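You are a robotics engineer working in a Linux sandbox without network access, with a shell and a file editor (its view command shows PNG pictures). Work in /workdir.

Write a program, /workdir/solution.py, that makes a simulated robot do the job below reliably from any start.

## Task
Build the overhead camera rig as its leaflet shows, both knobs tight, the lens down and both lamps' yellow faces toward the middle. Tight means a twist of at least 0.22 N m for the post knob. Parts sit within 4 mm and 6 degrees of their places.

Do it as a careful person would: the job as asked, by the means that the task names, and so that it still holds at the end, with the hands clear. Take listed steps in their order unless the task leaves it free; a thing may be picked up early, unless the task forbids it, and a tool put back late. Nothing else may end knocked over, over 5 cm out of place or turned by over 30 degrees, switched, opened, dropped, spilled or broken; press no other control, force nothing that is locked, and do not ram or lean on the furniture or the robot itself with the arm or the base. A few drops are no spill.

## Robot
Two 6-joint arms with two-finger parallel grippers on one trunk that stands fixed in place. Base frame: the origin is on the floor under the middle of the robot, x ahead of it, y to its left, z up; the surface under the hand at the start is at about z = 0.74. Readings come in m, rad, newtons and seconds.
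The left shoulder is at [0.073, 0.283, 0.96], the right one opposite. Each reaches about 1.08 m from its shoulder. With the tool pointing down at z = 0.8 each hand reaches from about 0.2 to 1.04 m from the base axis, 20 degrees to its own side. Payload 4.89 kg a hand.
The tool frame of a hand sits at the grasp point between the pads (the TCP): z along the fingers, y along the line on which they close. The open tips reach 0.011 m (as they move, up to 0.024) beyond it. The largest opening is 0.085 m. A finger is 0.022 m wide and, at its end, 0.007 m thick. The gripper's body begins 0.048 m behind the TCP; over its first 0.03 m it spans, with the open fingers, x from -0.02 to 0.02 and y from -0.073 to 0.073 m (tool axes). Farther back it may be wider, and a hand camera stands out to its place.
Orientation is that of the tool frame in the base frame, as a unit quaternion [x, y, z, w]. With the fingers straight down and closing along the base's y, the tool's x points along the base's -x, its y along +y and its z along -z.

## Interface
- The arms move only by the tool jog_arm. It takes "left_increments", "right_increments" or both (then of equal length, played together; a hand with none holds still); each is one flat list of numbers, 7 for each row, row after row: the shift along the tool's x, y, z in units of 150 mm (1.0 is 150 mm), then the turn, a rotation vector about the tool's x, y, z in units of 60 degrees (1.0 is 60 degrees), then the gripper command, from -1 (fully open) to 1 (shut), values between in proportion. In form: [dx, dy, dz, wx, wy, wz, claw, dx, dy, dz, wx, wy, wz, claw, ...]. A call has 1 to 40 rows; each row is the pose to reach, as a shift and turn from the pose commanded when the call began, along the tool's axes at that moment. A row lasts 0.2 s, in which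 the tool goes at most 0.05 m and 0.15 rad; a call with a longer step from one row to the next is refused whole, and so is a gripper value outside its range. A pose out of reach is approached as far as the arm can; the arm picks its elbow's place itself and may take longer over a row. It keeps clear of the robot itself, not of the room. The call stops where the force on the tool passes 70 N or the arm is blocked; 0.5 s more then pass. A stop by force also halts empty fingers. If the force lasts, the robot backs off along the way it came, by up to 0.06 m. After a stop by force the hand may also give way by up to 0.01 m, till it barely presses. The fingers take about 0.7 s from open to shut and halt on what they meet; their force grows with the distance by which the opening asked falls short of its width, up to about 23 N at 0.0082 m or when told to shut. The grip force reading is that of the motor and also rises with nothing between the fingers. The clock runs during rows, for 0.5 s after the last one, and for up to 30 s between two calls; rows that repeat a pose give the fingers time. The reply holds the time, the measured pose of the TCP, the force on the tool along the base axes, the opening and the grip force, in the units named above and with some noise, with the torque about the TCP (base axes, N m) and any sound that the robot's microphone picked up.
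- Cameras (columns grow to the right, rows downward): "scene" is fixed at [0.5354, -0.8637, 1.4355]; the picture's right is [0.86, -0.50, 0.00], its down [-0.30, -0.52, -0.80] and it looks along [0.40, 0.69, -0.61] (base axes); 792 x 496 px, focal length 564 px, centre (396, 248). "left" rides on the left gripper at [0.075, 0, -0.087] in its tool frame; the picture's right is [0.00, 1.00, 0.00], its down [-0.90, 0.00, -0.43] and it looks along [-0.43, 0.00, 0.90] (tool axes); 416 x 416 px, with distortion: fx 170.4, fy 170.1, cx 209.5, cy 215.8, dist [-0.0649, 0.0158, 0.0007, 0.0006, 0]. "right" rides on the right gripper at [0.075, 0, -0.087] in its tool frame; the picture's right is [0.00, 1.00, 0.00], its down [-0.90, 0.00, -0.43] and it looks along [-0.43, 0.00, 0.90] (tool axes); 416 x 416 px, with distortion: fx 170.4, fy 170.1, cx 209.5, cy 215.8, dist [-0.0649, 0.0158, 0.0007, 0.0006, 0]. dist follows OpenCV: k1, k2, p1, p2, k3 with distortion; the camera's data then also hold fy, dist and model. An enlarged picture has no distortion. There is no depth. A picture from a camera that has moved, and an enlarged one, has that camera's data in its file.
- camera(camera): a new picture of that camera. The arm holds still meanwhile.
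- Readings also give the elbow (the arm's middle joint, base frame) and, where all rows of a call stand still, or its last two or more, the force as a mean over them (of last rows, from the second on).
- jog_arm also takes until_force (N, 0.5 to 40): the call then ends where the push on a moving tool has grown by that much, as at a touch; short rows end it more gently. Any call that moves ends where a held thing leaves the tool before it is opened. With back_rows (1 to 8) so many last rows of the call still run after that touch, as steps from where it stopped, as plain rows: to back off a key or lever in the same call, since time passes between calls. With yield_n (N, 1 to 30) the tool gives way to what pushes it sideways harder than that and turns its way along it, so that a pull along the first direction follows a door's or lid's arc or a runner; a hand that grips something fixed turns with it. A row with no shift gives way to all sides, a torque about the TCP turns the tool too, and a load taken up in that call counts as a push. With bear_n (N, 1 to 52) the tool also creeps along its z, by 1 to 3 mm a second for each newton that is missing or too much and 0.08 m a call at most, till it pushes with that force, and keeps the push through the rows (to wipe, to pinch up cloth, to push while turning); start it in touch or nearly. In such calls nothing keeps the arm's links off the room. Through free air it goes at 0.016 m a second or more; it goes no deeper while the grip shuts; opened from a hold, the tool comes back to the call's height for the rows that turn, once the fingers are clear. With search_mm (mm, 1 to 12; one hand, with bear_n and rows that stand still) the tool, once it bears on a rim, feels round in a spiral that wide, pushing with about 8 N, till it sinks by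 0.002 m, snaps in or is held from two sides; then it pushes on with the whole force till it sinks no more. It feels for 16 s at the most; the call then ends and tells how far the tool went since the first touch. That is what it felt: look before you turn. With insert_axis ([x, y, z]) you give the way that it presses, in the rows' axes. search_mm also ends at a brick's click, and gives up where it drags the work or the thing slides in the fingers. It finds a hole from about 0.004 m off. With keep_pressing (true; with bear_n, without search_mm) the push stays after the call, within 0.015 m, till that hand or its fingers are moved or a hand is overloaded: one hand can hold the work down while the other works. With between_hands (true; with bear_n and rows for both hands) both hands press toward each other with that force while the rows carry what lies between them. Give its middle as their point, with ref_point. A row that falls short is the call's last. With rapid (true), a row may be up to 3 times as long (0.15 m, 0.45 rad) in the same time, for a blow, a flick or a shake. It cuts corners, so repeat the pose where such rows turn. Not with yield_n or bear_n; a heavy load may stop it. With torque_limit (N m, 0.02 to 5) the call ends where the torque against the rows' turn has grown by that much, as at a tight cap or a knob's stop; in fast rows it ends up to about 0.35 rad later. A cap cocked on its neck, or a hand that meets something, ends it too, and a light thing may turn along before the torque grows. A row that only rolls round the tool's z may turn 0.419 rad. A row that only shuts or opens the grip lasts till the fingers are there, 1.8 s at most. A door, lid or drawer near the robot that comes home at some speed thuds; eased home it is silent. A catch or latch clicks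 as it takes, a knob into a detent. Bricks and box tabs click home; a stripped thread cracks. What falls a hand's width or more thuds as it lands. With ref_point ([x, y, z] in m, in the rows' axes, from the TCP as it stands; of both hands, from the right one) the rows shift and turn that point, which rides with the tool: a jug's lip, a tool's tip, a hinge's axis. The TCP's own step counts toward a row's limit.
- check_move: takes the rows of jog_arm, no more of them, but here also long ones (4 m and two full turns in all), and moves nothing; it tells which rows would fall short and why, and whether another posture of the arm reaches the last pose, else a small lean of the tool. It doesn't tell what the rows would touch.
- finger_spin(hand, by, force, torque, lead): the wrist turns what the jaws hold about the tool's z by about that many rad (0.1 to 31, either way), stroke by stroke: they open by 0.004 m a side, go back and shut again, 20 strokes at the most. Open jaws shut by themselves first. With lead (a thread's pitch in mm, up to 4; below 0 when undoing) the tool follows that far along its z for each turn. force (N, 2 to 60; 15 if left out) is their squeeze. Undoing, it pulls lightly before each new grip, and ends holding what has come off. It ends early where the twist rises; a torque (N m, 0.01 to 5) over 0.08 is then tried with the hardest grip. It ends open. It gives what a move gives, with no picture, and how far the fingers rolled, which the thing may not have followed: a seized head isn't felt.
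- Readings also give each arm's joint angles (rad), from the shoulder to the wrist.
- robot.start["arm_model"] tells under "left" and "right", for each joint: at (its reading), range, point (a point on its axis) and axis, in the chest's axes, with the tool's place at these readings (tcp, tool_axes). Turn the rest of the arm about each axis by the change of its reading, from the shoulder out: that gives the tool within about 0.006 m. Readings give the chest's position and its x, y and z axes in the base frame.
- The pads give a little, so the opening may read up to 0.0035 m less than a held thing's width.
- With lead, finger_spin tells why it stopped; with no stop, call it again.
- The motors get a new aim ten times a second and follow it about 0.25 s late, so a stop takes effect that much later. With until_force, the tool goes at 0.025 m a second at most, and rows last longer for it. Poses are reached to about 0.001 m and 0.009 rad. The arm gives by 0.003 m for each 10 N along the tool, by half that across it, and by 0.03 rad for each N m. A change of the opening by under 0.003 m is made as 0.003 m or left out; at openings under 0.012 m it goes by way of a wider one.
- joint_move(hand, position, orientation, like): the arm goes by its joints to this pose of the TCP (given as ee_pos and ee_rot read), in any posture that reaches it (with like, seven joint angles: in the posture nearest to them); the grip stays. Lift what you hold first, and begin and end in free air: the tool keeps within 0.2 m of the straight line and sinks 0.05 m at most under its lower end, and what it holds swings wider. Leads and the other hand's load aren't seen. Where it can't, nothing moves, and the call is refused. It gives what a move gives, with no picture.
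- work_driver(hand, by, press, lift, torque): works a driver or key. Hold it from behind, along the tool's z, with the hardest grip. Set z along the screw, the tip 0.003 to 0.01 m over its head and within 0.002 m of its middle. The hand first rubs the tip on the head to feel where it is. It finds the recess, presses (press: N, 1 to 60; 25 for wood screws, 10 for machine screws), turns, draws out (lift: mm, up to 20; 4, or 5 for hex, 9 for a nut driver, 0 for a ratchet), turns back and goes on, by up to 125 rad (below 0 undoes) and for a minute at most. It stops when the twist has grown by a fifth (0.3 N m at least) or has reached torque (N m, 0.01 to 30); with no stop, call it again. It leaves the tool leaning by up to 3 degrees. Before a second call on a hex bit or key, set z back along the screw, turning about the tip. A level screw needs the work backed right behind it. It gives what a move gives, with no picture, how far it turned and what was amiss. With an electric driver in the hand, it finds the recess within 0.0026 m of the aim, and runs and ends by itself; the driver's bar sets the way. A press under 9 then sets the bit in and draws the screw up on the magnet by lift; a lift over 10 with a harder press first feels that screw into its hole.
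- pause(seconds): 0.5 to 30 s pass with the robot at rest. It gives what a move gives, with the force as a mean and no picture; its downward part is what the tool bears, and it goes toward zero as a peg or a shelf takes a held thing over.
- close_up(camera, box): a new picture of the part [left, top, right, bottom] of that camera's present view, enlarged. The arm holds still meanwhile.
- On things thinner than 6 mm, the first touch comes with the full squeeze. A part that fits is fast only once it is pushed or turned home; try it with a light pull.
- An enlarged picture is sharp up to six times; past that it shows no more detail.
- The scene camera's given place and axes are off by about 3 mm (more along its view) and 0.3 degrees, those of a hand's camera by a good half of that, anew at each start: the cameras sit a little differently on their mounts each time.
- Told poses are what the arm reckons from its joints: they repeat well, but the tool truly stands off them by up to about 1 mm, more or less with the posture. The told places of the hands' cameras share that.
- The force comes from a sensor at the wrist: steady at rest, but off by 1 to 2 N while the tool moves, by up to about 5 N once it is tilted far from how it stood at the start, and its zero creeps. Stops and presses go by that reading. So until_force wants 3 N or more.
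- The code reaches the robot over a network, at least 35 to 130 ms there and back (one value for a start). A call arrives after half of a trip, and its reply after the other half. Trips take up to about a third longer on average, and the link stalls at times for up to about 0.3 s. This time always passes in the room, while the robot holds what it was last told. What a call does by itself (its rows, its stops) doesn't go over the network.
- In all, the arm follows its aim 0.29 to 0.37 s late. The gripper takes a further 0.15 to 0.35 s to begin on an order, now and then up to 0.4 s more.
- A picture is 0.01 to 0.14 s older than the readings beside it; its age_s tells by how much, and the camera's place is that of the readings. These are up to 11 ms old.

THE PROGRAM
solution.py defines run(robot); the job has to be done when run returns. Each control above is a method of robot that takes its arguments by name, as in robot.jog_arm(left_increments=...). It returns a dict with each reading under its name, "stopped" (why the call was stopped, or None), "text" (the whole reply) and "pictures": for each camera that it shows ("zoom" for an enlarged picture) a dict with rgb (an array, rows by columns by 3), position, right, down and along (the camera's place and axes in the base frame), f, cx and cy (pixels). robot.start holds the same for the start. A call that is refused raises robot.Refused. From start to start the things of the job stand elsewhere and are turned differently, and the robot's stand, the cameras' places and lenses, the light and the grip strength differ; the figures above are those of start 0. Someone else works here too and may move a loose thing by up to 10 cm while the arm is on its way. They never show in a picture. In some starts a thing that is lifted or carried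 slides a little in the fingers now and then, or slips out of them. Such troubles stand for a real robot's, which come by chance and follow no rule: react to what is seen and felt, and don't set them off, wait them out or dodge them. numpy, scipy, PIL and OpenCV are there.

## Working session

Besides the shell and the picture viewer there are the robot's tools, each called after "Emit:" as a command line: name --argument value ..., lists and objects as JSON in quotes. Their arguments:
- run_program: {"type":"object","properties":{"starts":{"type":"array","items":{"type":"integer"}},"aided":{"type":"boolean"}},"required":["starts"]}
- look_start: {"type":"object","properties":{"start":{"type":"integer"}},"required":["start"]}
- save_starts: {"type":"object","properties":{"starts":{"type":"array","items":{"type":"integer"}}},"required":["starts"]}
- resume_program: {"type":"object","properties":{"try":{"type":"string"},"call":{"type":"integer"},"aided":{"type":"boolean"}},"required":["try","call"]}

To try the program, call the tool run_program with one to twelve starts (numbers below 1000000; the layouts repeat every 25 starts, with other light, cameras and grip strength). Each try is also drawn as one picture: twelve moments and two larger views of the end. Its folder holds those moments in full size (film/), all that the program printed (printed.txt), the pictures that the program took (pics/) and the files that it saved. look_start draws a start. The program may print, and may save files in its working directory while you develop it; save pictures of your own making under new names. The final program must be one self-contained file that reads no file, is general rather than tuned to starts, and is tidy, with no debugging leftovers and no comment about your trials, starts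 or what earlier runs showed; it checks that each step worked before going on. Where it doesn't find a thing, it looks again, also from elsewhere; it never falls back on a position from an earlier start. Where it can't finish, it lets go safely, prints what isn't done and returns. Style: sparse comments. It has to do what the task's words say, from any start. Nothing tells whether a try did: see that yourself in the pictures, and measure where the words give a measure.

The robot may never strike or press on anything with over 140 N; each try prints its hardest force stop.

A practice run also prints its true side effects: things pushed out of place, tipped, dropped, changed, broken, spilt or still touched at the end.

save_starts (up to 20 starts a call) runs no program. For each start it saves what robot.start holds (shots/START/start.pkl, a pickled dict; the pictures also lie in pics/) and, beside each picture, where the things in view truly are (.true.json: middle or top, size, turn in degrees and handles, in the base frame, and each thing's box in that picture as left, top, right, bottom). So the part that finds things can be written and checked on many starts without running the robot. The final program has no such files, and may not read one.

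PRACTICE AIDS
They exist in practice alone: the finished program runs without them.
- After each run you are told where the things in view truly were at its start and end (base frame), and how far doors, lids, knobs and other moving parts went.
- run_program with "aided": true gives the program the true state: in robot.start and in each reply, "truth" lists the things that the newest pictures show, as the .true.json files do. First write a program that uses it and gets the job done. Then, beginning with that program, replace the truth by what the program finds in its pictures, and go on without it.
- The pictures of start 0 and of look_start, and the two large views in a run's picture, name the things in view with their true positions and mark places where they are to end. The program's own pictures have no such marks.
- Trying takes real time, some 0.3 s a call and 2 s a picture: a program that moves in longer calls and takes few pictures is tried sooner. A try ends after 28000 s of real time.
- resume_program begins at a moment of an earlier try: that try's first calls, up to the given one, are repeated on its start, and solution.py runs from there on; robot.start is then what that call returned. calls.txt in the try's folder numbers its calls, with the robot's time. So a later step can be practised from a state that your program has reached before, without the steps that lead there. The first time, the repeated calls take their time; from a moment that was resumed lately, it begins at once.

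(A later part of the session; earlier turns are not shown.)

```bash
cd /workdir && ls && wc -l src/*.py
```

```text
__pycache__
build.sh
colours.pkl
dev_colour.py
dev_colour2.py
dev_common.py
dev_detect.py
dev_dims.py
dev_mosaic.py
dev_pads.py
dev_plan.py
dev_tail.py
dims.pkl
exp
par.sh
pics
runs
scenes
shots
solution.py
src
start0
tools_map.py
tools_sheet.py
tools_truth.py
tools_vis.py
true_poses.pkl
   89 src/10_geometry.py
  136 src/20_shape.py
  164 src/30_parts.py
  100 src/35_kinematics.py
  185 src/40_fit.py
  237 src/45_detect.py
  147 src/50_arm.py
  212 src/55_plan.py
  219 src/60_layout.py
  278 src/70_job.py
 1767 total
```

```bash
cd /workdir && cat src/10_geometry.py src/20_shape.py src/30_parts.py
```

```text
"""Builds the overhead camera rig in the order of its leaflet."""
import itertools
from dataclasses import dataclass, field
from functools import cached_property, lru_cache

import cv2
import numpy as np
from scipy import ndimage
from scipy.sparse.csgraph import dijkstra
from scipy.spatial import ConvexHull
from scipy.spatial.transform import Rotation

MM = 0.001
DEG = np.pi / 180
TABLE = 0.74
HANDS = ("left", "right")
X, Y, Z = np.eye(3)


# ---------------------------------------------------------------- geometry

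def rot(vector):
    return Rotation.from_rotvec(vector).as_matrix()


def rotvec(matrix):
    return Rotation.from_matrix(matrix).as_rotvec()


def pose(R=None, p=(0, 0, 0)):
    T = np.eye(4)
    if R is not None:
        T[:3, :3] = R
    T[:3, 3] = p
    return T


def flat(x, y, z=0.0, yaw=0.0):
    return pose(rot(Z * yaw), (x, y, z))


def inverse(T):
    out = np.zeros_like(T)
    out[..., :3, :3] = np.swapaxes(T[..., :3, :3], -1, -2)
    out[..., :3, 3] = -np.einsum("...ij,...j->...i", out[..., :3, :3], T[..., :3, 3])
    out[..., 3, 3] = 1
    return out


def apply(T, points):
    return np.asarray(points) @ np.swapaxes(T[..., :3, :3], -1, -2) + (T[:3, 3] if T.ndim == 2 else T[..., None, :3, 3])


def shifted(T, offset):
    out = np.array(T)
    out[..., :3, 3] += offset
    return out


def twist(six):
    six = np.asarray(six, float)
    out = np.broadcast_to(np.eye(4), six.shape[:-1] + (4, 4)).copy()
    out[..., :3, :3] = rot(six[..., 3:])
    out[..., :3, 3] = six[..., :3]
    return out


def untwist(T):
    return np.concatenate([T[..., :3, 3], rotvec(T[..., :3, :3])], axis=-1)


def yaw_of(T):
    return np.arctan2(T[1, 0], T[0, 0])


def wrap(angle):
    return (angle + np.pi) % (2 * np.pi) - np.pi


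def norm(v):
    return np.linalg.norm(v, axis=-1)


def unit(v):
    return v / np.maximum(norm(v), 1e-12)[..., None]


def angle_between(a, b):
    return np.arccos(np.clip(np.sum(unit(a) * unit(b), axis=-1), -1, 1))


# ---------------------------------------------------------------- shapes (made in mm, kept in m)

def circle(radius, z, x=0.0, y=0.0, n=40):
    a = np.arange(n) * 2 * np.pi / n
    return np.stack([x + radius * np.cos(a), y + radius * np.sin(a), np.full(n, float(z))], axis=1)


def rectangle(hx, hy, z, x=0.0, y=0.0):
    return np.array([[x + i * hx, y + j * hy, z] for i, j in ((1, 1), (-1, 1), (-1, -1), (1, -1))], float)


class Solid:
    def __init__(self, corners, rounded=False, turned=False):
        self.corners = np.asarray(corners, float) * MM
        self.rounded = rounded
        planes = ConvexHull(self.corners).equations
        self.planes = planes[np.unique(planes.round(5), axis=0, return_index=True)[1]]
        self.middle = (self.corners.min(0) + self.corners.max(0)) / 2
        self.half = self.corners.max(0) - self.middle
        self.fillet = self.half[0] if turned else 0.0
        self.radius = norm(self.corners - self.middle).max()

    def distance(self, points):
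        """Signed distance to the upright box or cylinder round the solid."""
        q = np.abs(points - self.middle) - self.half
        x, y, z = q[..., 0] + self.fillet, q[..., 1] + self.fillet, q[..., 2]
        side = np.hypot(np.maximum(x, 0), np.maximum(y, 0)) + np.minimum(np.maximum(x, y), 0) - self.fillet
        return np.hypot(np.maximum(side, 0), np.maximum(z, 0)) + np.minimum(np.maximum(side, z), 0)

    def balls(self):
        radius = min(self.half.min(), 8 * MM)
        axes = [np.linspace(-h, h, int(np.ceil(2 * h / (15 * MM) - 0.05)) + 1) if h > MM else [0.0]
                for h in self.half - radius]
        grid = np.array(list(itertools.product(*axes)))
        if self.fillet > radius:
            grid[:, :2] *= np.minimum(1, (self.fillet - radius) / np.maximum(norm(grid[:, :2]), 1e-9))[:, None]
        return np.hstack([grid + self.middle, np.full((len(grid), 1), radius)])

    def hides(self, eye, points, skin):
        rays = points - eye
        along = np.clip(rays @ (self.middle - eye) / np.sum(rays * rays, axis=1), 0, 1)
        near = np.flatnonzero(norm(eye + along[:, None] * rays - self.middle) < self.radius + abs(skin))
        hidden = np.zeros(len(points), bool)
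        if len(near):
            start = self.planes[:, :3] @ eye + self.planes[:, 3] + skin
            slope = rays[near] @ self.planes[:, :3].T
            slope[np.abs(slope) < 1e-9] = 1e-9
            t = -start / slope
            hidden[near] = np.where(slope < 0, t, 0).max(1) < np.where(slope > 0, t, 1).min(1).clip(max=1)
        return hidden


class Shape:
    """Convex solids, which hide and collide, and the sharp or painted edges that pictures show."""

    def __init__(self):
        self.solids = []
        self.points = np.zeros((0, 3))
        self.tangents = np.zeros((0, 3))

    def line(self, corners, closed=True, step=1.2):
        corners = np.asarray(corners, float)
        if closed:
            corners = np.vstack([corners, corners[:1]])
        run = np.concatenate([[0], np.cumsum(norm(np.diff(corners, axis=0)))])
        count = max(2, int(run[-1] / step))
        at = (np.arange(count) + 0.5) * run[-1] / count
        k = np.searchsorted(run, at) - 1
        tangents = unit(corners[k + 1] - corners[k])
        self.points = np.vstack([self.points, (corners[k] + tangents * (at - run[k])[:, None]) * MM])
        self.tangents = np.vstack([self.tangents, tangents])
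        return self

    def prism(self, *rings, edges=True):
        self.solids.append(Solid(np.vstack(rings)))
        if edges:
            for ring in rings:
                self.line(ring)
            for corners in zip(*rings):
                self.line(corners, closed=False)
        return self

    def box(self, hx, hy, z0, z1, x=0.0, y=0.0, edges=True):
        return self.prism(rectangle(hx, hy, z0, x, y), rectangle(hx, hy, z1, x, y), edges=edges)

    def soft_box(self, hx, hy, z0, z1, r):
        steps = np.linspace(0, np.pi / 2, 4)
        octant = np.unique(np.round([[np.cos(a) * np.cos(b), np.sin(a) * np.cos(b), np.sin(b)]
                                     for a in steps for b in steps], 6), axis=0)
        corner = octant * r + [hx - r, hy - r, (z1 - z0) / 2 - r]
        corners = np.vstack([corner * s for s in itertools.product((-1, 1), repeat=3)])
        self.solids.append(Solid(corners + [0, 0, (z0 + z1) / 2], rounded=True))
        return self

    def lathe(self, profile, x=0.0, y=0.0, n=40):
        self.solids.append(Solid(np.vstack([circle(r, z, x, y, n) for r, z in profile]), rounded=True, turned=True))
        return self

    def edges(self, eye):
        """Edge points and their tangents for an eye in the shape's frame, outlines included."""
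        points, tangents = [self.points], [self.tangents]
        for solid in self.solids:
            if not solid.rounded:
                continue
            ahead = unit(solid.middle - eye)
            across = unit(np.cross(ahead, X if abs(ahead[0]) < 0.8 else Y))
            rays = solid.corners - eye
            seen = rays @ np.stack([across, np.cross(ahead, across)], axis=1) / (rays @ ahead)[:, None]
            hull = solid.corners[cv2.convexHull((seen * 1000).astype(np.float32), returnPoints=False)[:, 0]]
            outline = Shape().line(hull / MM)
            points.append(outline.points)
            tangents.append(outline.tangents)
        return np.vstack(points), np.vstack(tangents)

    def hides(self, eye, points, skin=0.3 * MM):
        hidden = np.zeros(len(points), bool)
        for solid in self.solids:
            hidden |= solid.hides(eye, points, skin)
        return hidden

    def distance(self, points):
        return np.min([solid.distance(points) for solid in self.solids], axis=0)

    @cached_property
    def balls(self):
        return np.vstack([solid.balls() for solid in self.solids])

    @cached_property
    def bounds(self):
        return np.array([self.corners.min(0), self.corners.max(0)])

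    @cached_property
    def corners(self):
        return np.vstack([self.points[::20]] + [solid.corners for solid in self.solids])


# ---------------------------------------------------------------- the parts (origin at the middle of the underside)

def base_shape():
    shape = Shape().soft_box(170, 70, 0, 12, 2.5).line(circle(29.5, 14, 0, 20)).line(circle(33, 14, 0, 20))
    for side in (-1, 1):
        shape.box(15.5, 15.5, 12, 40, side * 150, 20).line(rectangle(10.5, 10.5, 40, side * 150, 20))
        shape.prism(*[rectangle(half, half, z, side * 105, -35) for half, z in ((6, 12), (6, 25), (4, 28))])
    return shape


def bar_shape():
    shape = Shape().box(168, 25, 0, 10).line(circle(18.5, 10))
    shape.lathe([(5, 10), (5, 26), (3.8, 28)], 100, n=16).line(circle(3.8, 28, 100))
    for side in (-1, 1):
        shape.line(circle(5, 10, side * 150))
        shape.lathe([(3, 10), (3, 20), (1.8, 22)], side * 62, n=16).line(circle(1.8, 22, side * 62))
    return shape


def lamp_shape():
    shape = Shape().soft_box(25, 13, 18, 82, 3).box(12.8, 12.8, 0, 18)
    for half, low, high in ((22, 53, 78), (20, 29.5, 42)):
        shape.line([[half, -13.1, low], [half, -13.1, high], [-half, -13.1, high], [-half, -13.1, low]])
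    return shape


def post_shape():
    shape = Shape().prism(rectangle(8, 8, 0), rectangle(10, 10, 3), rectangle(10, 10, 170))
    return shape.lathe([(4, 170), (4, 190.5), (2.7, 192)], n=16)


def cradle_shape():
    shape = Shape().box(70, 25, 0, 8).line(circle(18.5, 8))
    for side in (-1, 1):
        shape.box(2.5, 25, 8, 20, side * 50.5).line(circle(3.7, 8, side * 62))
    return shape


def camera_shape():
    shape = Shape().soft_box(47, 28, 22, 52, 4).lathe([(17, 0), (17, 22)]).line(rectangle(30.7, 22.5, 52.1, -11.7))
    return shape.line(circle(8.3, 52.1, 33.6, -9.4)).line(circle(3.9, 52.1, 33.6, 15.3))


def microphone_shape():
    shape = Shape().lathe([(13, 0), (13, 20)]).lathe([(9, 20), (9, 61), (7, 66)])
    return shape.line(circle(7, 66)).line(circle(9, 20))


def windscreen_shape():
    return Shape().lathe([(18, 0)] + [(18 * np.cos(a), 28 + 14 * np.sin(a)) for a in np.linspace(0, 1.45, 7)])


def dish_shape():
    return Shape().lathe([(27, 0), (27, 5), (39, 15), (44, 30), (43.5, 31)], n=48).line(circle(42, 31))


def knob_shape():
    def star(z):
        ring = circle(1, z, n=60)
        ring[:, :2] *= 17.7 + 2.2 * np.cos(5 * np.arctan2(ring[:, 1:2], ring[:, :1]))
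        return ring
    shape = Shape().lathe([(10, 0), (10, 13)]).line(star(13)).line(star(20.6))
    shape.solids.append(Solid(np.vstack([circle(17.7, 13), circle(17.7, 20.6)]), turned=True))
    return shape


@dataclass
class Pinch:
    """The pads close along the axis on the point; reaches list how far past it the tips may go."""
    point: tuple
    axis: tuple
    width: float
    reaches: tuple
    cost: float = 0.0


ROUND = 24
UPRIGHT, OVER, ON_SIDE, ON_END = np.zeros(3), X * np.pi, X * np.pi / 2, Y * np.pi / 2
RIM = (np.cos(18 * DEG), 0, -np.sin(18 * DEG))


@dataclass(eq=False)
class Kind:
    name: str
    count: int
    shape: Shape
    turns: int
    paint: tuple
    pinches: list
    depth: float = 0.0
    rests: tuple = (UPRIGHT,)
    marks: tuple = ()
    zones: tuple = ()

    @cached_property
    def middle(self):
        return self.shape.bounds.mean(0)

    @cached_property
    def symmetries(self):
        return twist(np.outer(np.arange(self.turns) * 2 * np.pi / self.turns, [0, 0, 0, 0, 0, 1]))

    def resting(self, rest):
        """The pose on a level at height zero, with the middle over the origin."""
        T = pose(rot(rest))
        middle = apply(T, self.middle)
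        return shifted(T, (-middle[0], -middle[1], -apply(T, self.shape.corners)[:, 2].min()))


def patch(xs, ys, zs):
    return np.array(list(itertools.product(xs, ys, zs))) * MM


KINDS = {kind.name: kind for kind in (
    Kind("base", 1, base_shape(), 1, ("grey", "dark"), []),
    Kind("dish", 1, dish_shape(), ROUND, ("pale",), [Pinch((41, 0, 24), RIM, 3, (8, 4))],
         depth=3, rests=(UPRIGHT, OVER)),
    Kind("lamp", 2, lamp_shape(), 1, ("dark", "grey", "yellow"),
         [Pinch((0, 0, 62), Y, 26, (16, 8)), Pinch((0, 0, 62), X, 50, (16, 8, 3), 0.1)],
         depth=16, rests=(UPRIGHT, ON_SIDE, -ON_SIDE, ON_END, -ON_END, OVER),
         marks=(("yellow", patch(range(-15, 16, 5), [-13.5], [33, 36, 39])),)),
    Kind("hood", 2, Shape().box(28.8, 16.8, 0, 32.5), 2, ("pale",),
         [Pinch((0, 0, 21), Y, 33.6, (10, 5)), Pinch((0, 0, 21), X, 57.6, (10, 5), 0.2)],
         depth=30, rests=(UPRIGHT, ON_SIDE, OVER)),
    Kind("post", 2, post_shape(), 4, ("pale",),
         [Pinch((0, 0, z), Y, 20, (7, 4, 1), abs(z - 100) / 100) for z in (85, 105, 125, 145)],
         depth=28, rests=(ON_END, UPRIGHT),
         marks=(("pale", patch([-10.2], [-5, 0, 5], [7, 15, 158, 166])),
                ("wood", np.vstack([patch([-8], [-9, 9], [178, 183, 188]), patch([0], [-4, 4], [-8, -12])])))),
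    Kind("bar", 1, bar_shape(), 1, ("blue",),
         [Pinch((x, 0, 5), Y, 50, (2.5, 1, -0.5, -2, -3.5), abs(x) / 50) for x in (0, -25, 25)],
         depth=22, rests=(UPRIGHT,), marks=(("pale", patch([98, 100, 102], [-2, 0, 2], [28.2])),)),
    Kind("knob", 2, knob_shape(), 5, ("red",), [Pinch((1.4, 0, 17), X, 37, (9, 5))],
         depth=12, rests=(UPRIGHT, OVER)),
    Kind("cradle", 1, cradle_shape(), 2, ("red",),
         [Pinch((x, 0, 4), Y, 50, (2, 0.5, -1, -2.5, -4), abs(x) / 50) for x in (0, -25, 25)]
         + [Pinch((50.5, 0, 15), X, 5, (4, 2, 0), 2.0)],
         depth=12, rests=(UPRIGHT, OVER)),
    Kind("camera", 1, camera_shape(), 1, ("dark", "grey", "blue"), [Pinch((0, 0, 38), Y, 56, (10, 6))],
         depth=26, rests=(UPRIGHT, OVER, ON_SIDE, -ON_SIDE),
         marks=(("blue", patch([-36, -30, -24], [-15, 0, 15], [52.3])), ("pale", patch([31, 36], [-12, -7], [52.3])))),
    Kind("microphone", 1, microphone_shape(), ROUND, ("dark", "grey", "pale"), [Pinch((0, 0, 45), Y, 18, (14, 7))],
         depth=18, rests=(UPRIGHT, ON_END + Y * 0.066), marks=(("dark", circle(13.2, 8, n=12) * MM),),
         zones=((("dark", "grey"), 0, 18), (("pale",), 58, 66))),
    Kind("windscreen", 1, windscreen_shape(), ROUND, ("yellow",), [Pinch((0, 0, 20), Y, 36, (10, 6))],
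         depth=34, rests=(UPRIGHT, ON_END)),
)}


@dataclass(eq=False)
class Part:
    kind: Kind
    T: np.ndarray
    score: float = 0.0

    @property
    def body(self):
        return self.kind.shape, self.T

    @property
    def middle(self):
        return apply(self.T, self.kind.middle)
```

```bash
cd /workdir && cat src/35_kinematics.py src/40_fit.py
```

```text
# ---------------------------------------------------------------- the arm's build
# Joints: heading, shoulder, elbow, then the tool's pitch, sideways lean and roll.

UPPER, FORE, OFFSET, WRIST, TOOL = 0.425, 0.392, 0.134, 0.1, 0.242
LONGEST = 0.804
OPEN = 0.085
DOWN = np.diag([-1.0, 1.0, -1.0])


def shoulder(side):
    return np.array([0.06, side * 0.42, 0.96])


def heading_axes(heading):
    c, s = np.cos(heading), np.sin(heading)
    return np.stack([c, s, 0 * c], axis=-1), np.stack([-s, c, 0 * c], axis=-1)


def solve_joints(side, T):
    """Joints for tool poses, and by how much each pose lies within comfortable reach (below zero: not at all)."""
    x, z = T[..., :3, 0], T[..., :3, 2]
    wrist = T[..., :3, 3] - TOOL * z - shoulder(side)
    out = np.sqrt(np.maximum(wrist[..., 0] ** 2 + wrist[..., 1] ** 2 - OFFSET ** 2, 1e-6))
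    heading = np.arctan2(wrist[..., 1], wrist[..., 0]) + side * np.arctan2(OFFSET, out)
    ahead, left = heading_axes(heading)
    lean = np.arcsin(np.clip(np.sum(z * left, axis=-1), -1, 1))
    pitch = np.arctan2(np.sum(z * ahead, axis=-1), -z[..., 2])
    back = -np.cos(pitch)[..., None] * ahead - np.sin(pitch)[..., None] * Z
    roll = np.arctan2(np.sum(x * np.cross(z, back), axis=-1), np.sum(x * back, axis=-1))
    far, high = out - WRIST * np.cos(pitch), wrist[..., 2] - WRIST * np.sin(pitch)
    span = np.hypot(far, high)
    elbow = np.arccos(np.clip((span ** 2 - UPPER ** 2 - FORE ** 2) / (2 * UPPER * FORE), -1, 1))
    lift = np.arctan2(far, high) - np.arctan2(FORE * np.sin(elbow), UPPER + FORE * np.cos(elbow))
    spare = np.min([LONGEST - span, span - 0.25, far - 0.1, 0.2 * (168 * DEG - np.abs(roll)),
                    0.2 * (65 * DEG - np.abs(lean)), 0.2 * (pitch + 70 * DEG), 0.2 * (100 * DEG - pitch)], axis=0)
    return np.stack([heading, lift, elbow, pitch, lean, roll], axis=-1), spare


def forward(side, q):
    """Tool poses, and balls that cover the links behind the gripper."""
    ahead, left = heading_axes(q[..., 0])
    _, lift, elbow, pitch, lean, roll = np.moveaxis(q[..., None], -2, 0)
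    first = shoulder(side) + UPPER * (np.sin(lift) * ahead + np.cos(lift) * Z)
    second = first + FORE * (np.sin(lift + elbow) * ahead + np.cos(lift + elbow) * Z)
    link = np.cos(pitch) * ahead + np.sin(pitch) * Z
    z = np.cos(lean) * (np.sin(pitch) * ahead - np.cos(pitch) * Z) + np.sin(lean) * left
    x = -np.cos(roll) * link - np.sin(roll) * np.cross(z, link)
    third = second - side * OFFSET * left
    wrist = third + WRIST * link
    T = np.zeros(q.shape[:-1] + (4, 4))
    T[..., :3, :] = np.stack([x, np.cross(z, x), z, wrist + TOOL * z], axis=-1)
    T[..., 3, 3] = 1
    centres = [first + (second - first) * t for t in (0, 0.3, 0.5, 0.7, 0.85)]
    centres += [second + side * left * d for d in (0.025, -0.025, -0.08)]
    centres += [third + link * d for d in (-0.025, 0.03)] + [wrist + z * d for d in (-0.025, 0.02, 0.06)]
    return T, np.stack(centres, axis=-2)


LINK_RADII = np.array([0.075, 0.055, 0.05, 0.05, 0.05] + [0.052] * 8)


def tip(width):
    """How far the fingertips stand beyond the TCP."""
    return np.sqrt(0.0575 ** 2 - (0.037 - (0.0853 - width) / 2) ** 2) - 0.033


@lru_cache
def hand_balls(width_mm):
    half, end = width_mm / 2, tip(width_mm * MM) / MM
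    balls = []
    for k in (-1, 1):
        balls += [(x, k * (half + 3.5), end - 3.5, 3.5) for x in (-7.5, 0, 7.5)]
        balls += [(x, k * (half + 7), end - back, 7) for x in (-5, 5) for back in (12, 22, 32)]
        balls += [(x, k * (half + 19), end - 49, 14) for x in (-5, 5)]
        balls += [(0, k * (half * 0.7 + 26), -55, 20), (0, k * 50, -82, 24), (0, k * 20, -68, 20)]
    balls += [(0, 0, -68, 20), (0, 0, -95, 38), (0, 0, -125, 41), (0, 0, -155, 43)]
    balls += [(82, 0, -102, 23), (58, 0, -118, 20), (-42, 0, -100, 20), (-42, 0, -117, 20)]
    return np.array(balls) * MM


@lru_cache
def hand_shape(width_mm):
    half, end = width_mm / 2, tip(width_mm * MM) / MM
    shape = Shape().box(22, 24, -75, -47, edges=False).lathe([(34, -62), (39, -75), (39, -125)], n=16)
    for k in (-1, 1):
        shape.box(11.3, 7.3, end - 38, end + 0.5, 0, k * (half + 7), edges=False)
        shape.prism(rectangle(19, 18, end - 37, 0, k * (half + 16)), rectangle(20, 35, -75, 0, k * 40), edges=False)
    return shape


def pad_edges(width_mm):
    shape, end = Shape(), tip(width_mm * MM) / MM
    for k in (-1, 1):
        face, back, root = k * width_mm / 2, k * (width_mm / 2 + 6.6), end - 37.3
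        shape.line([[11, face, end - 4], [11, face, root], [-11, face, root], [-11, face, end - 4]], False, 0.6)
        shape.line([[11, back, end - 4], [11, back, root], [11, face, root]], False, 0.6)
        shape.line([[7, face, end], [-7, face, end]], False, 0.6)
    return shape


# ---------------------------------------------------------------- pictures and edge fitting

class View:
    def __init__(self, picture, camera, T=None, blinds=()):
        self.camera = camera
        self.rgb = np.ascontiguousarray(picture["rgb"])
        axes = np.stack([picture["right"], picture["down"], picture["along"]], axis=1)
        self.told = pose(Rotation.from_matrix(axes).as_matrix(), picture["position"])
        self.T = self.told if T is None else T
        self.f = np.array([picture["f"], picture.get("fy") or picture["f"]])
        self.centre = np.array([picture["cx"], picture["cy"]]) - 0.5
        self.dist = picture.get("dist")
        self.size = np.array(self.rgb.shape[1::-1])
        self.blinds = list(blinds)
        self.tool = None
        self.wood = None
        self.cache = {}

    @property
    def eye(self):
        return self.T[:3, 3]

    def project(self, points):
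        local = (points - self.eye) @ self.T[:3, :3]
        xy = np.clip(local[..., :2] / np.maximum(local[..., 2:], 1e-3), -2.5, 2.5)
        if self.dist is not None:
            k1, k2, p1, p2, k3 = self.dist
            x, y = xy[..., 0], xy[..., 1]
            r = x * x + y * y
            gain = 1 + r * (k1 + r * (k2 + r * k3))
            xy = np.stack([x * gain + 2 * p1 * x * y + p2 * (r + 2 * x * x),
                           y * gain + p1 * (r + 2 * y * y) + 2 * p2 * x * y], axis=-1)
        return xy * self.f + self.centre

    def inside(self, uv, margin=2):
        return np.all((uv >= margin) & (uv <= self.size - 1 - margin), axis=-1)

    def hidden(self, points, bodies=()):
        out = np.zeros(len(points), bool)
        for shape, T in [*self.blinds, *bodies]:
            back = inverse(T)
            out |= shape.hides(apply(back, self.eye), apply(back, points), skin=-0.5 * MM)
        return out

    def mask(self, bodies, grow=0):
        out = np.zeros(self.size[::-1], np.uint8)
        for shape, T in bodies:
            for solid in shape.solids:
                corners = apply(T, solid.corners)
                if ((corners - self.eye) @ self.T[:3, 2]).max() > 0:
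                    cv2.fillConvexPoly(out, cv2.convexHull(np.round(self.project(corners)).astype(np.int32)), 1)
        return (cv2.dilate(out, np.ones((2 * grow + 1, 2 * grow + 1), np.uint8)) if grow else out) > 0

    def smooth(self, blur):
        if blur not in self.cache:
            self.cache[blur] = cv2.GaussianBlur(self.rgb.astype(np.float32), (0, 0), blur)
        return self.cache[blur]

    def slopes(self, blur):
        """The colour gradient's tensor, scaled so that a clear edge gives about one."""
        if ("slopes", blur) not in self.cache:
            image = np.log(self.smooth(blur) + 25)
            gx, gy = (cv2.Sobel(image, cv2.CV_32F, *d, scale=blur / 8 / 0.12) for d in ((1, 0), (0, 1)))
            tensor = np.dstack([(gx * gx).sum(2), (gx * gy).sum(2), (gy * gy).sum(2)])
            power = tensor[..., 0] + tensor[..., 2]
            self.cache["slopes", blur] = tensor / (power + 1)[..., None]
        return self.cache["slopes", blur]


def sample(image, uv):
    grid = np.asarray(uv, np.float32).reshape(-1, 2)
    padded = np.zeros((-(-len(grid) // 256) * 256, 2), np.float32)
    padded[:len(grid)] = grid
    out = cv2.remap(image, padded.reshape(-1, 256, 2), None, cv2.INTER_LINEAR, borderMode=cv2.BORDER_REPLICATE)
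    return out.reshape(-1, *image.shape[2:])[:len(grid)].reshape(uv.shape[:-1] + image.shape[2:])


def visible_edges(shape, T, view, others=(), most=500):
    eye = apply(inverse(T), view.eye)
    points, tangents = shape.edges(eye)
    keep = view.inside(view.project(apply(T, points)), 4) & (norm(np.cross(tangents, unit(points - eye))) > 0.3)
    points, tangents = points[keep], tangents[keep]
    stride = 1 + len(points) // (2 * most)
    points, tangents = points[::stride], tangents[::stride]
    keep = ~shape.hides(eye, points) & ~view.hidden(apply(T, points), others)
    return points[keep], tangents[keep]


def project_edges(view, T, points, tangents):
    uv = view.project(apply(T, points))
    run = unit(view.project(apply(T, points + tangents * 0.2 * MM)) - uv)
    return uv, np.stack([-run[..., 1], run[..., 0]], axis=-1)


def edge_peaks(view, uv, normals, reach):
    """Offsets along the normals at which the colour steps, and how clear each step is (0 to 1)."""
    offsets = np.arange(-reach - 2, reach + 3, dtype=float)
    lines = uv[:, None] + offsets[:, None] * normals[:, None]
    side = np.stack([normals[:, 1], -normals[:, 0]], axis=1)[:, None]
    profile = sum(sample(view.smooth(0.6), lines + side * s) for s in (-1.5, 0, 1.5)) / 3
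    step = norm(profile[:, 2:] - profile[:, :-2])
    before, here, after = step[:, :-2], step[:, 1:-1], step[:, 2:]
    peak = (here >= before) & (here > after) & view.inside(lines[:, 2:-2], 1)
    where = offsets[2:-2] + 0.5 * (before - after) / np.minimum(before - 2 * here + after, -1e-6)
    contrast = np.maximum(here - 4, 0) / (profile[:, 2:-2].mean(2) + 40)
    return np.where(peak, where, 0), peak * contrast ** 2 / (contrast ** 2 + 0.13 ** 2)


def match_edges(view, uv, normals, spread):
    where, clear = edge_peaks(view, uv, normals, int(2.5 * spread) + 1)
    weight = clear * np.exp(-0.5 * (where / spread) ** 2)
    best = weight.argmax(1)[:, None]
    return np.take_along_axis(where, best, 1)[:, 0], np.take_along_axis(weight, best, 1)[:, 0]


def edge_jacobian(view, points, normals, frame):
    """Pixels along the normals for each small twist of the points in the given frame."""
    uv = view.project(points)
    pull = np.stack([np.sum((view.project(points + d * 1e-5) - uv) * normals, axis=1) / 1e-5
                     for d in frame[:3, :3].T], axis=1)
    return np.hstack([pull, np.cross(apply(inverse(frame), points), pull)])


@dataclass
class Fit:
    T: np.ndarray
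    score: float = 0.0
    count: int = 0
    sigma: np.ndarray = field(default_factory=lambda: np.ones(6))


def scan_edges(shape, T, views, frame, spans, others=(), keep=3):
    """The poses on a grid of twists in the frame whose edges lie best on the pictures' edges."""
    size = norm(apply(inverse(frame) @ T, shape.corners)).max()
    travel = np.asarray(spans) * np.repeat([1, size / 1.5], 3)
    step = next(s for s in np.arange(1.2, 30, 0.2) * MM if np.prod(2 * np.ceil(travel / s) + 1) < 2500)
    axes = [np.linspace(-span, span, 2 * int(np.ceil(way / step)) + 1) for span, way in zip(spans, travel)]
    grid = np.stack(np.meshgrid(*axes, indexing="ij"), axis=-1)
    poses = frame @ twist(grid.reshape(-1, 6)) @ inverse(frame) @ T
    total = np.zeros(len(poses))
    for view in views:
        points, tangents = visible_edges(shape, T, view, others, most=110)
        if len(points) < 8:
            continue
        pixels = step * view.f[0] / norm(apply(T, points).mean(0) - view.eye)
        uv, n = project_edges(view, poses, points, tangents)
        t = sample(view.slopes(float(np.clip(round(pixels * 0.6), 1, 6))), uv)
        lie = t[..., 0] * n[..., 0] ** 2 + 2 * t[..., 1] * n[..., 0] * n[..., 1] + t[..., 2] * n[..., 1] ** 2
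        total += np.sum(lie ** 2 / (t[..., 0] + t[..., 2] + 1e-6) * view.inside(uv), axis=1)
    cube = total.reshape(grid.shape[:-1])
    tops = np.flatnonzero(cube == ndimage.maximum_filter(cube, 3))
    tops = tops[np.argsort(-total[tops])[:keep]]
    return poses[tops[total[tops] >= 0.75 * total[tops[0]]]]


def refine_edges(shape, T, views, frame, sigmas, others=(), prior=None, spreads=(4, 3, 2, 1.5, 1.2, 1.0)):
    """Least squares on the edges; sigmas say how far each twist in the frame may stray from the prior pose."""
    prior = T if prior is None else prior
    stiff = 1 / np.asarray(sigmas, float) ** 2
    normal, score, count = np.diag(stiff), 0.0, 0
    for turn, spread in enumerate(spreads):
        if turn % 2 == 0:
            edges = [visible_edges(shape, T, view, others) for view in views]
        normal = np.diag(stiff)
        push = -stiff * untwist(inverse(frame) @ T @ inverse(prior) @ frame)
        score, count = 0.0, 0
        for view, (points, tangents) in zip(views, edges):
            if len(points) < 4:
                continue
            uv, normals = project_edges(view, T, points, tangents)
            offset, weight = match_edges(view, uv, normals, spread)
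            J = edge_jacobian(view, apply(T, points), normals, frame)
            normal += 0.25 * J.T @ (J * weight[:, None])
            push += 0.25 * J.T @ (offset * weight)
            score, count = score + weight.sum(), count + len(weight)
        T = frame @ twist(np.linalg.solve(normal, push)) @ inverse(frame) @ T
    return Fit(T, score / max(count, 1), count, np.sqrt(np.diag(np.linalg.inv(normal))))


def fit_edges(shape, T, views, frame, spans, sigmas, others=()):
    starts = scan_edges(shape, T, views, frame, spans, others) if max(spans) > 0 else [T]
    return max((refine_edges(shape, start, views, frame, sigmas, others, T) for start in starts),
               key=lambda fit: fit.score)
```

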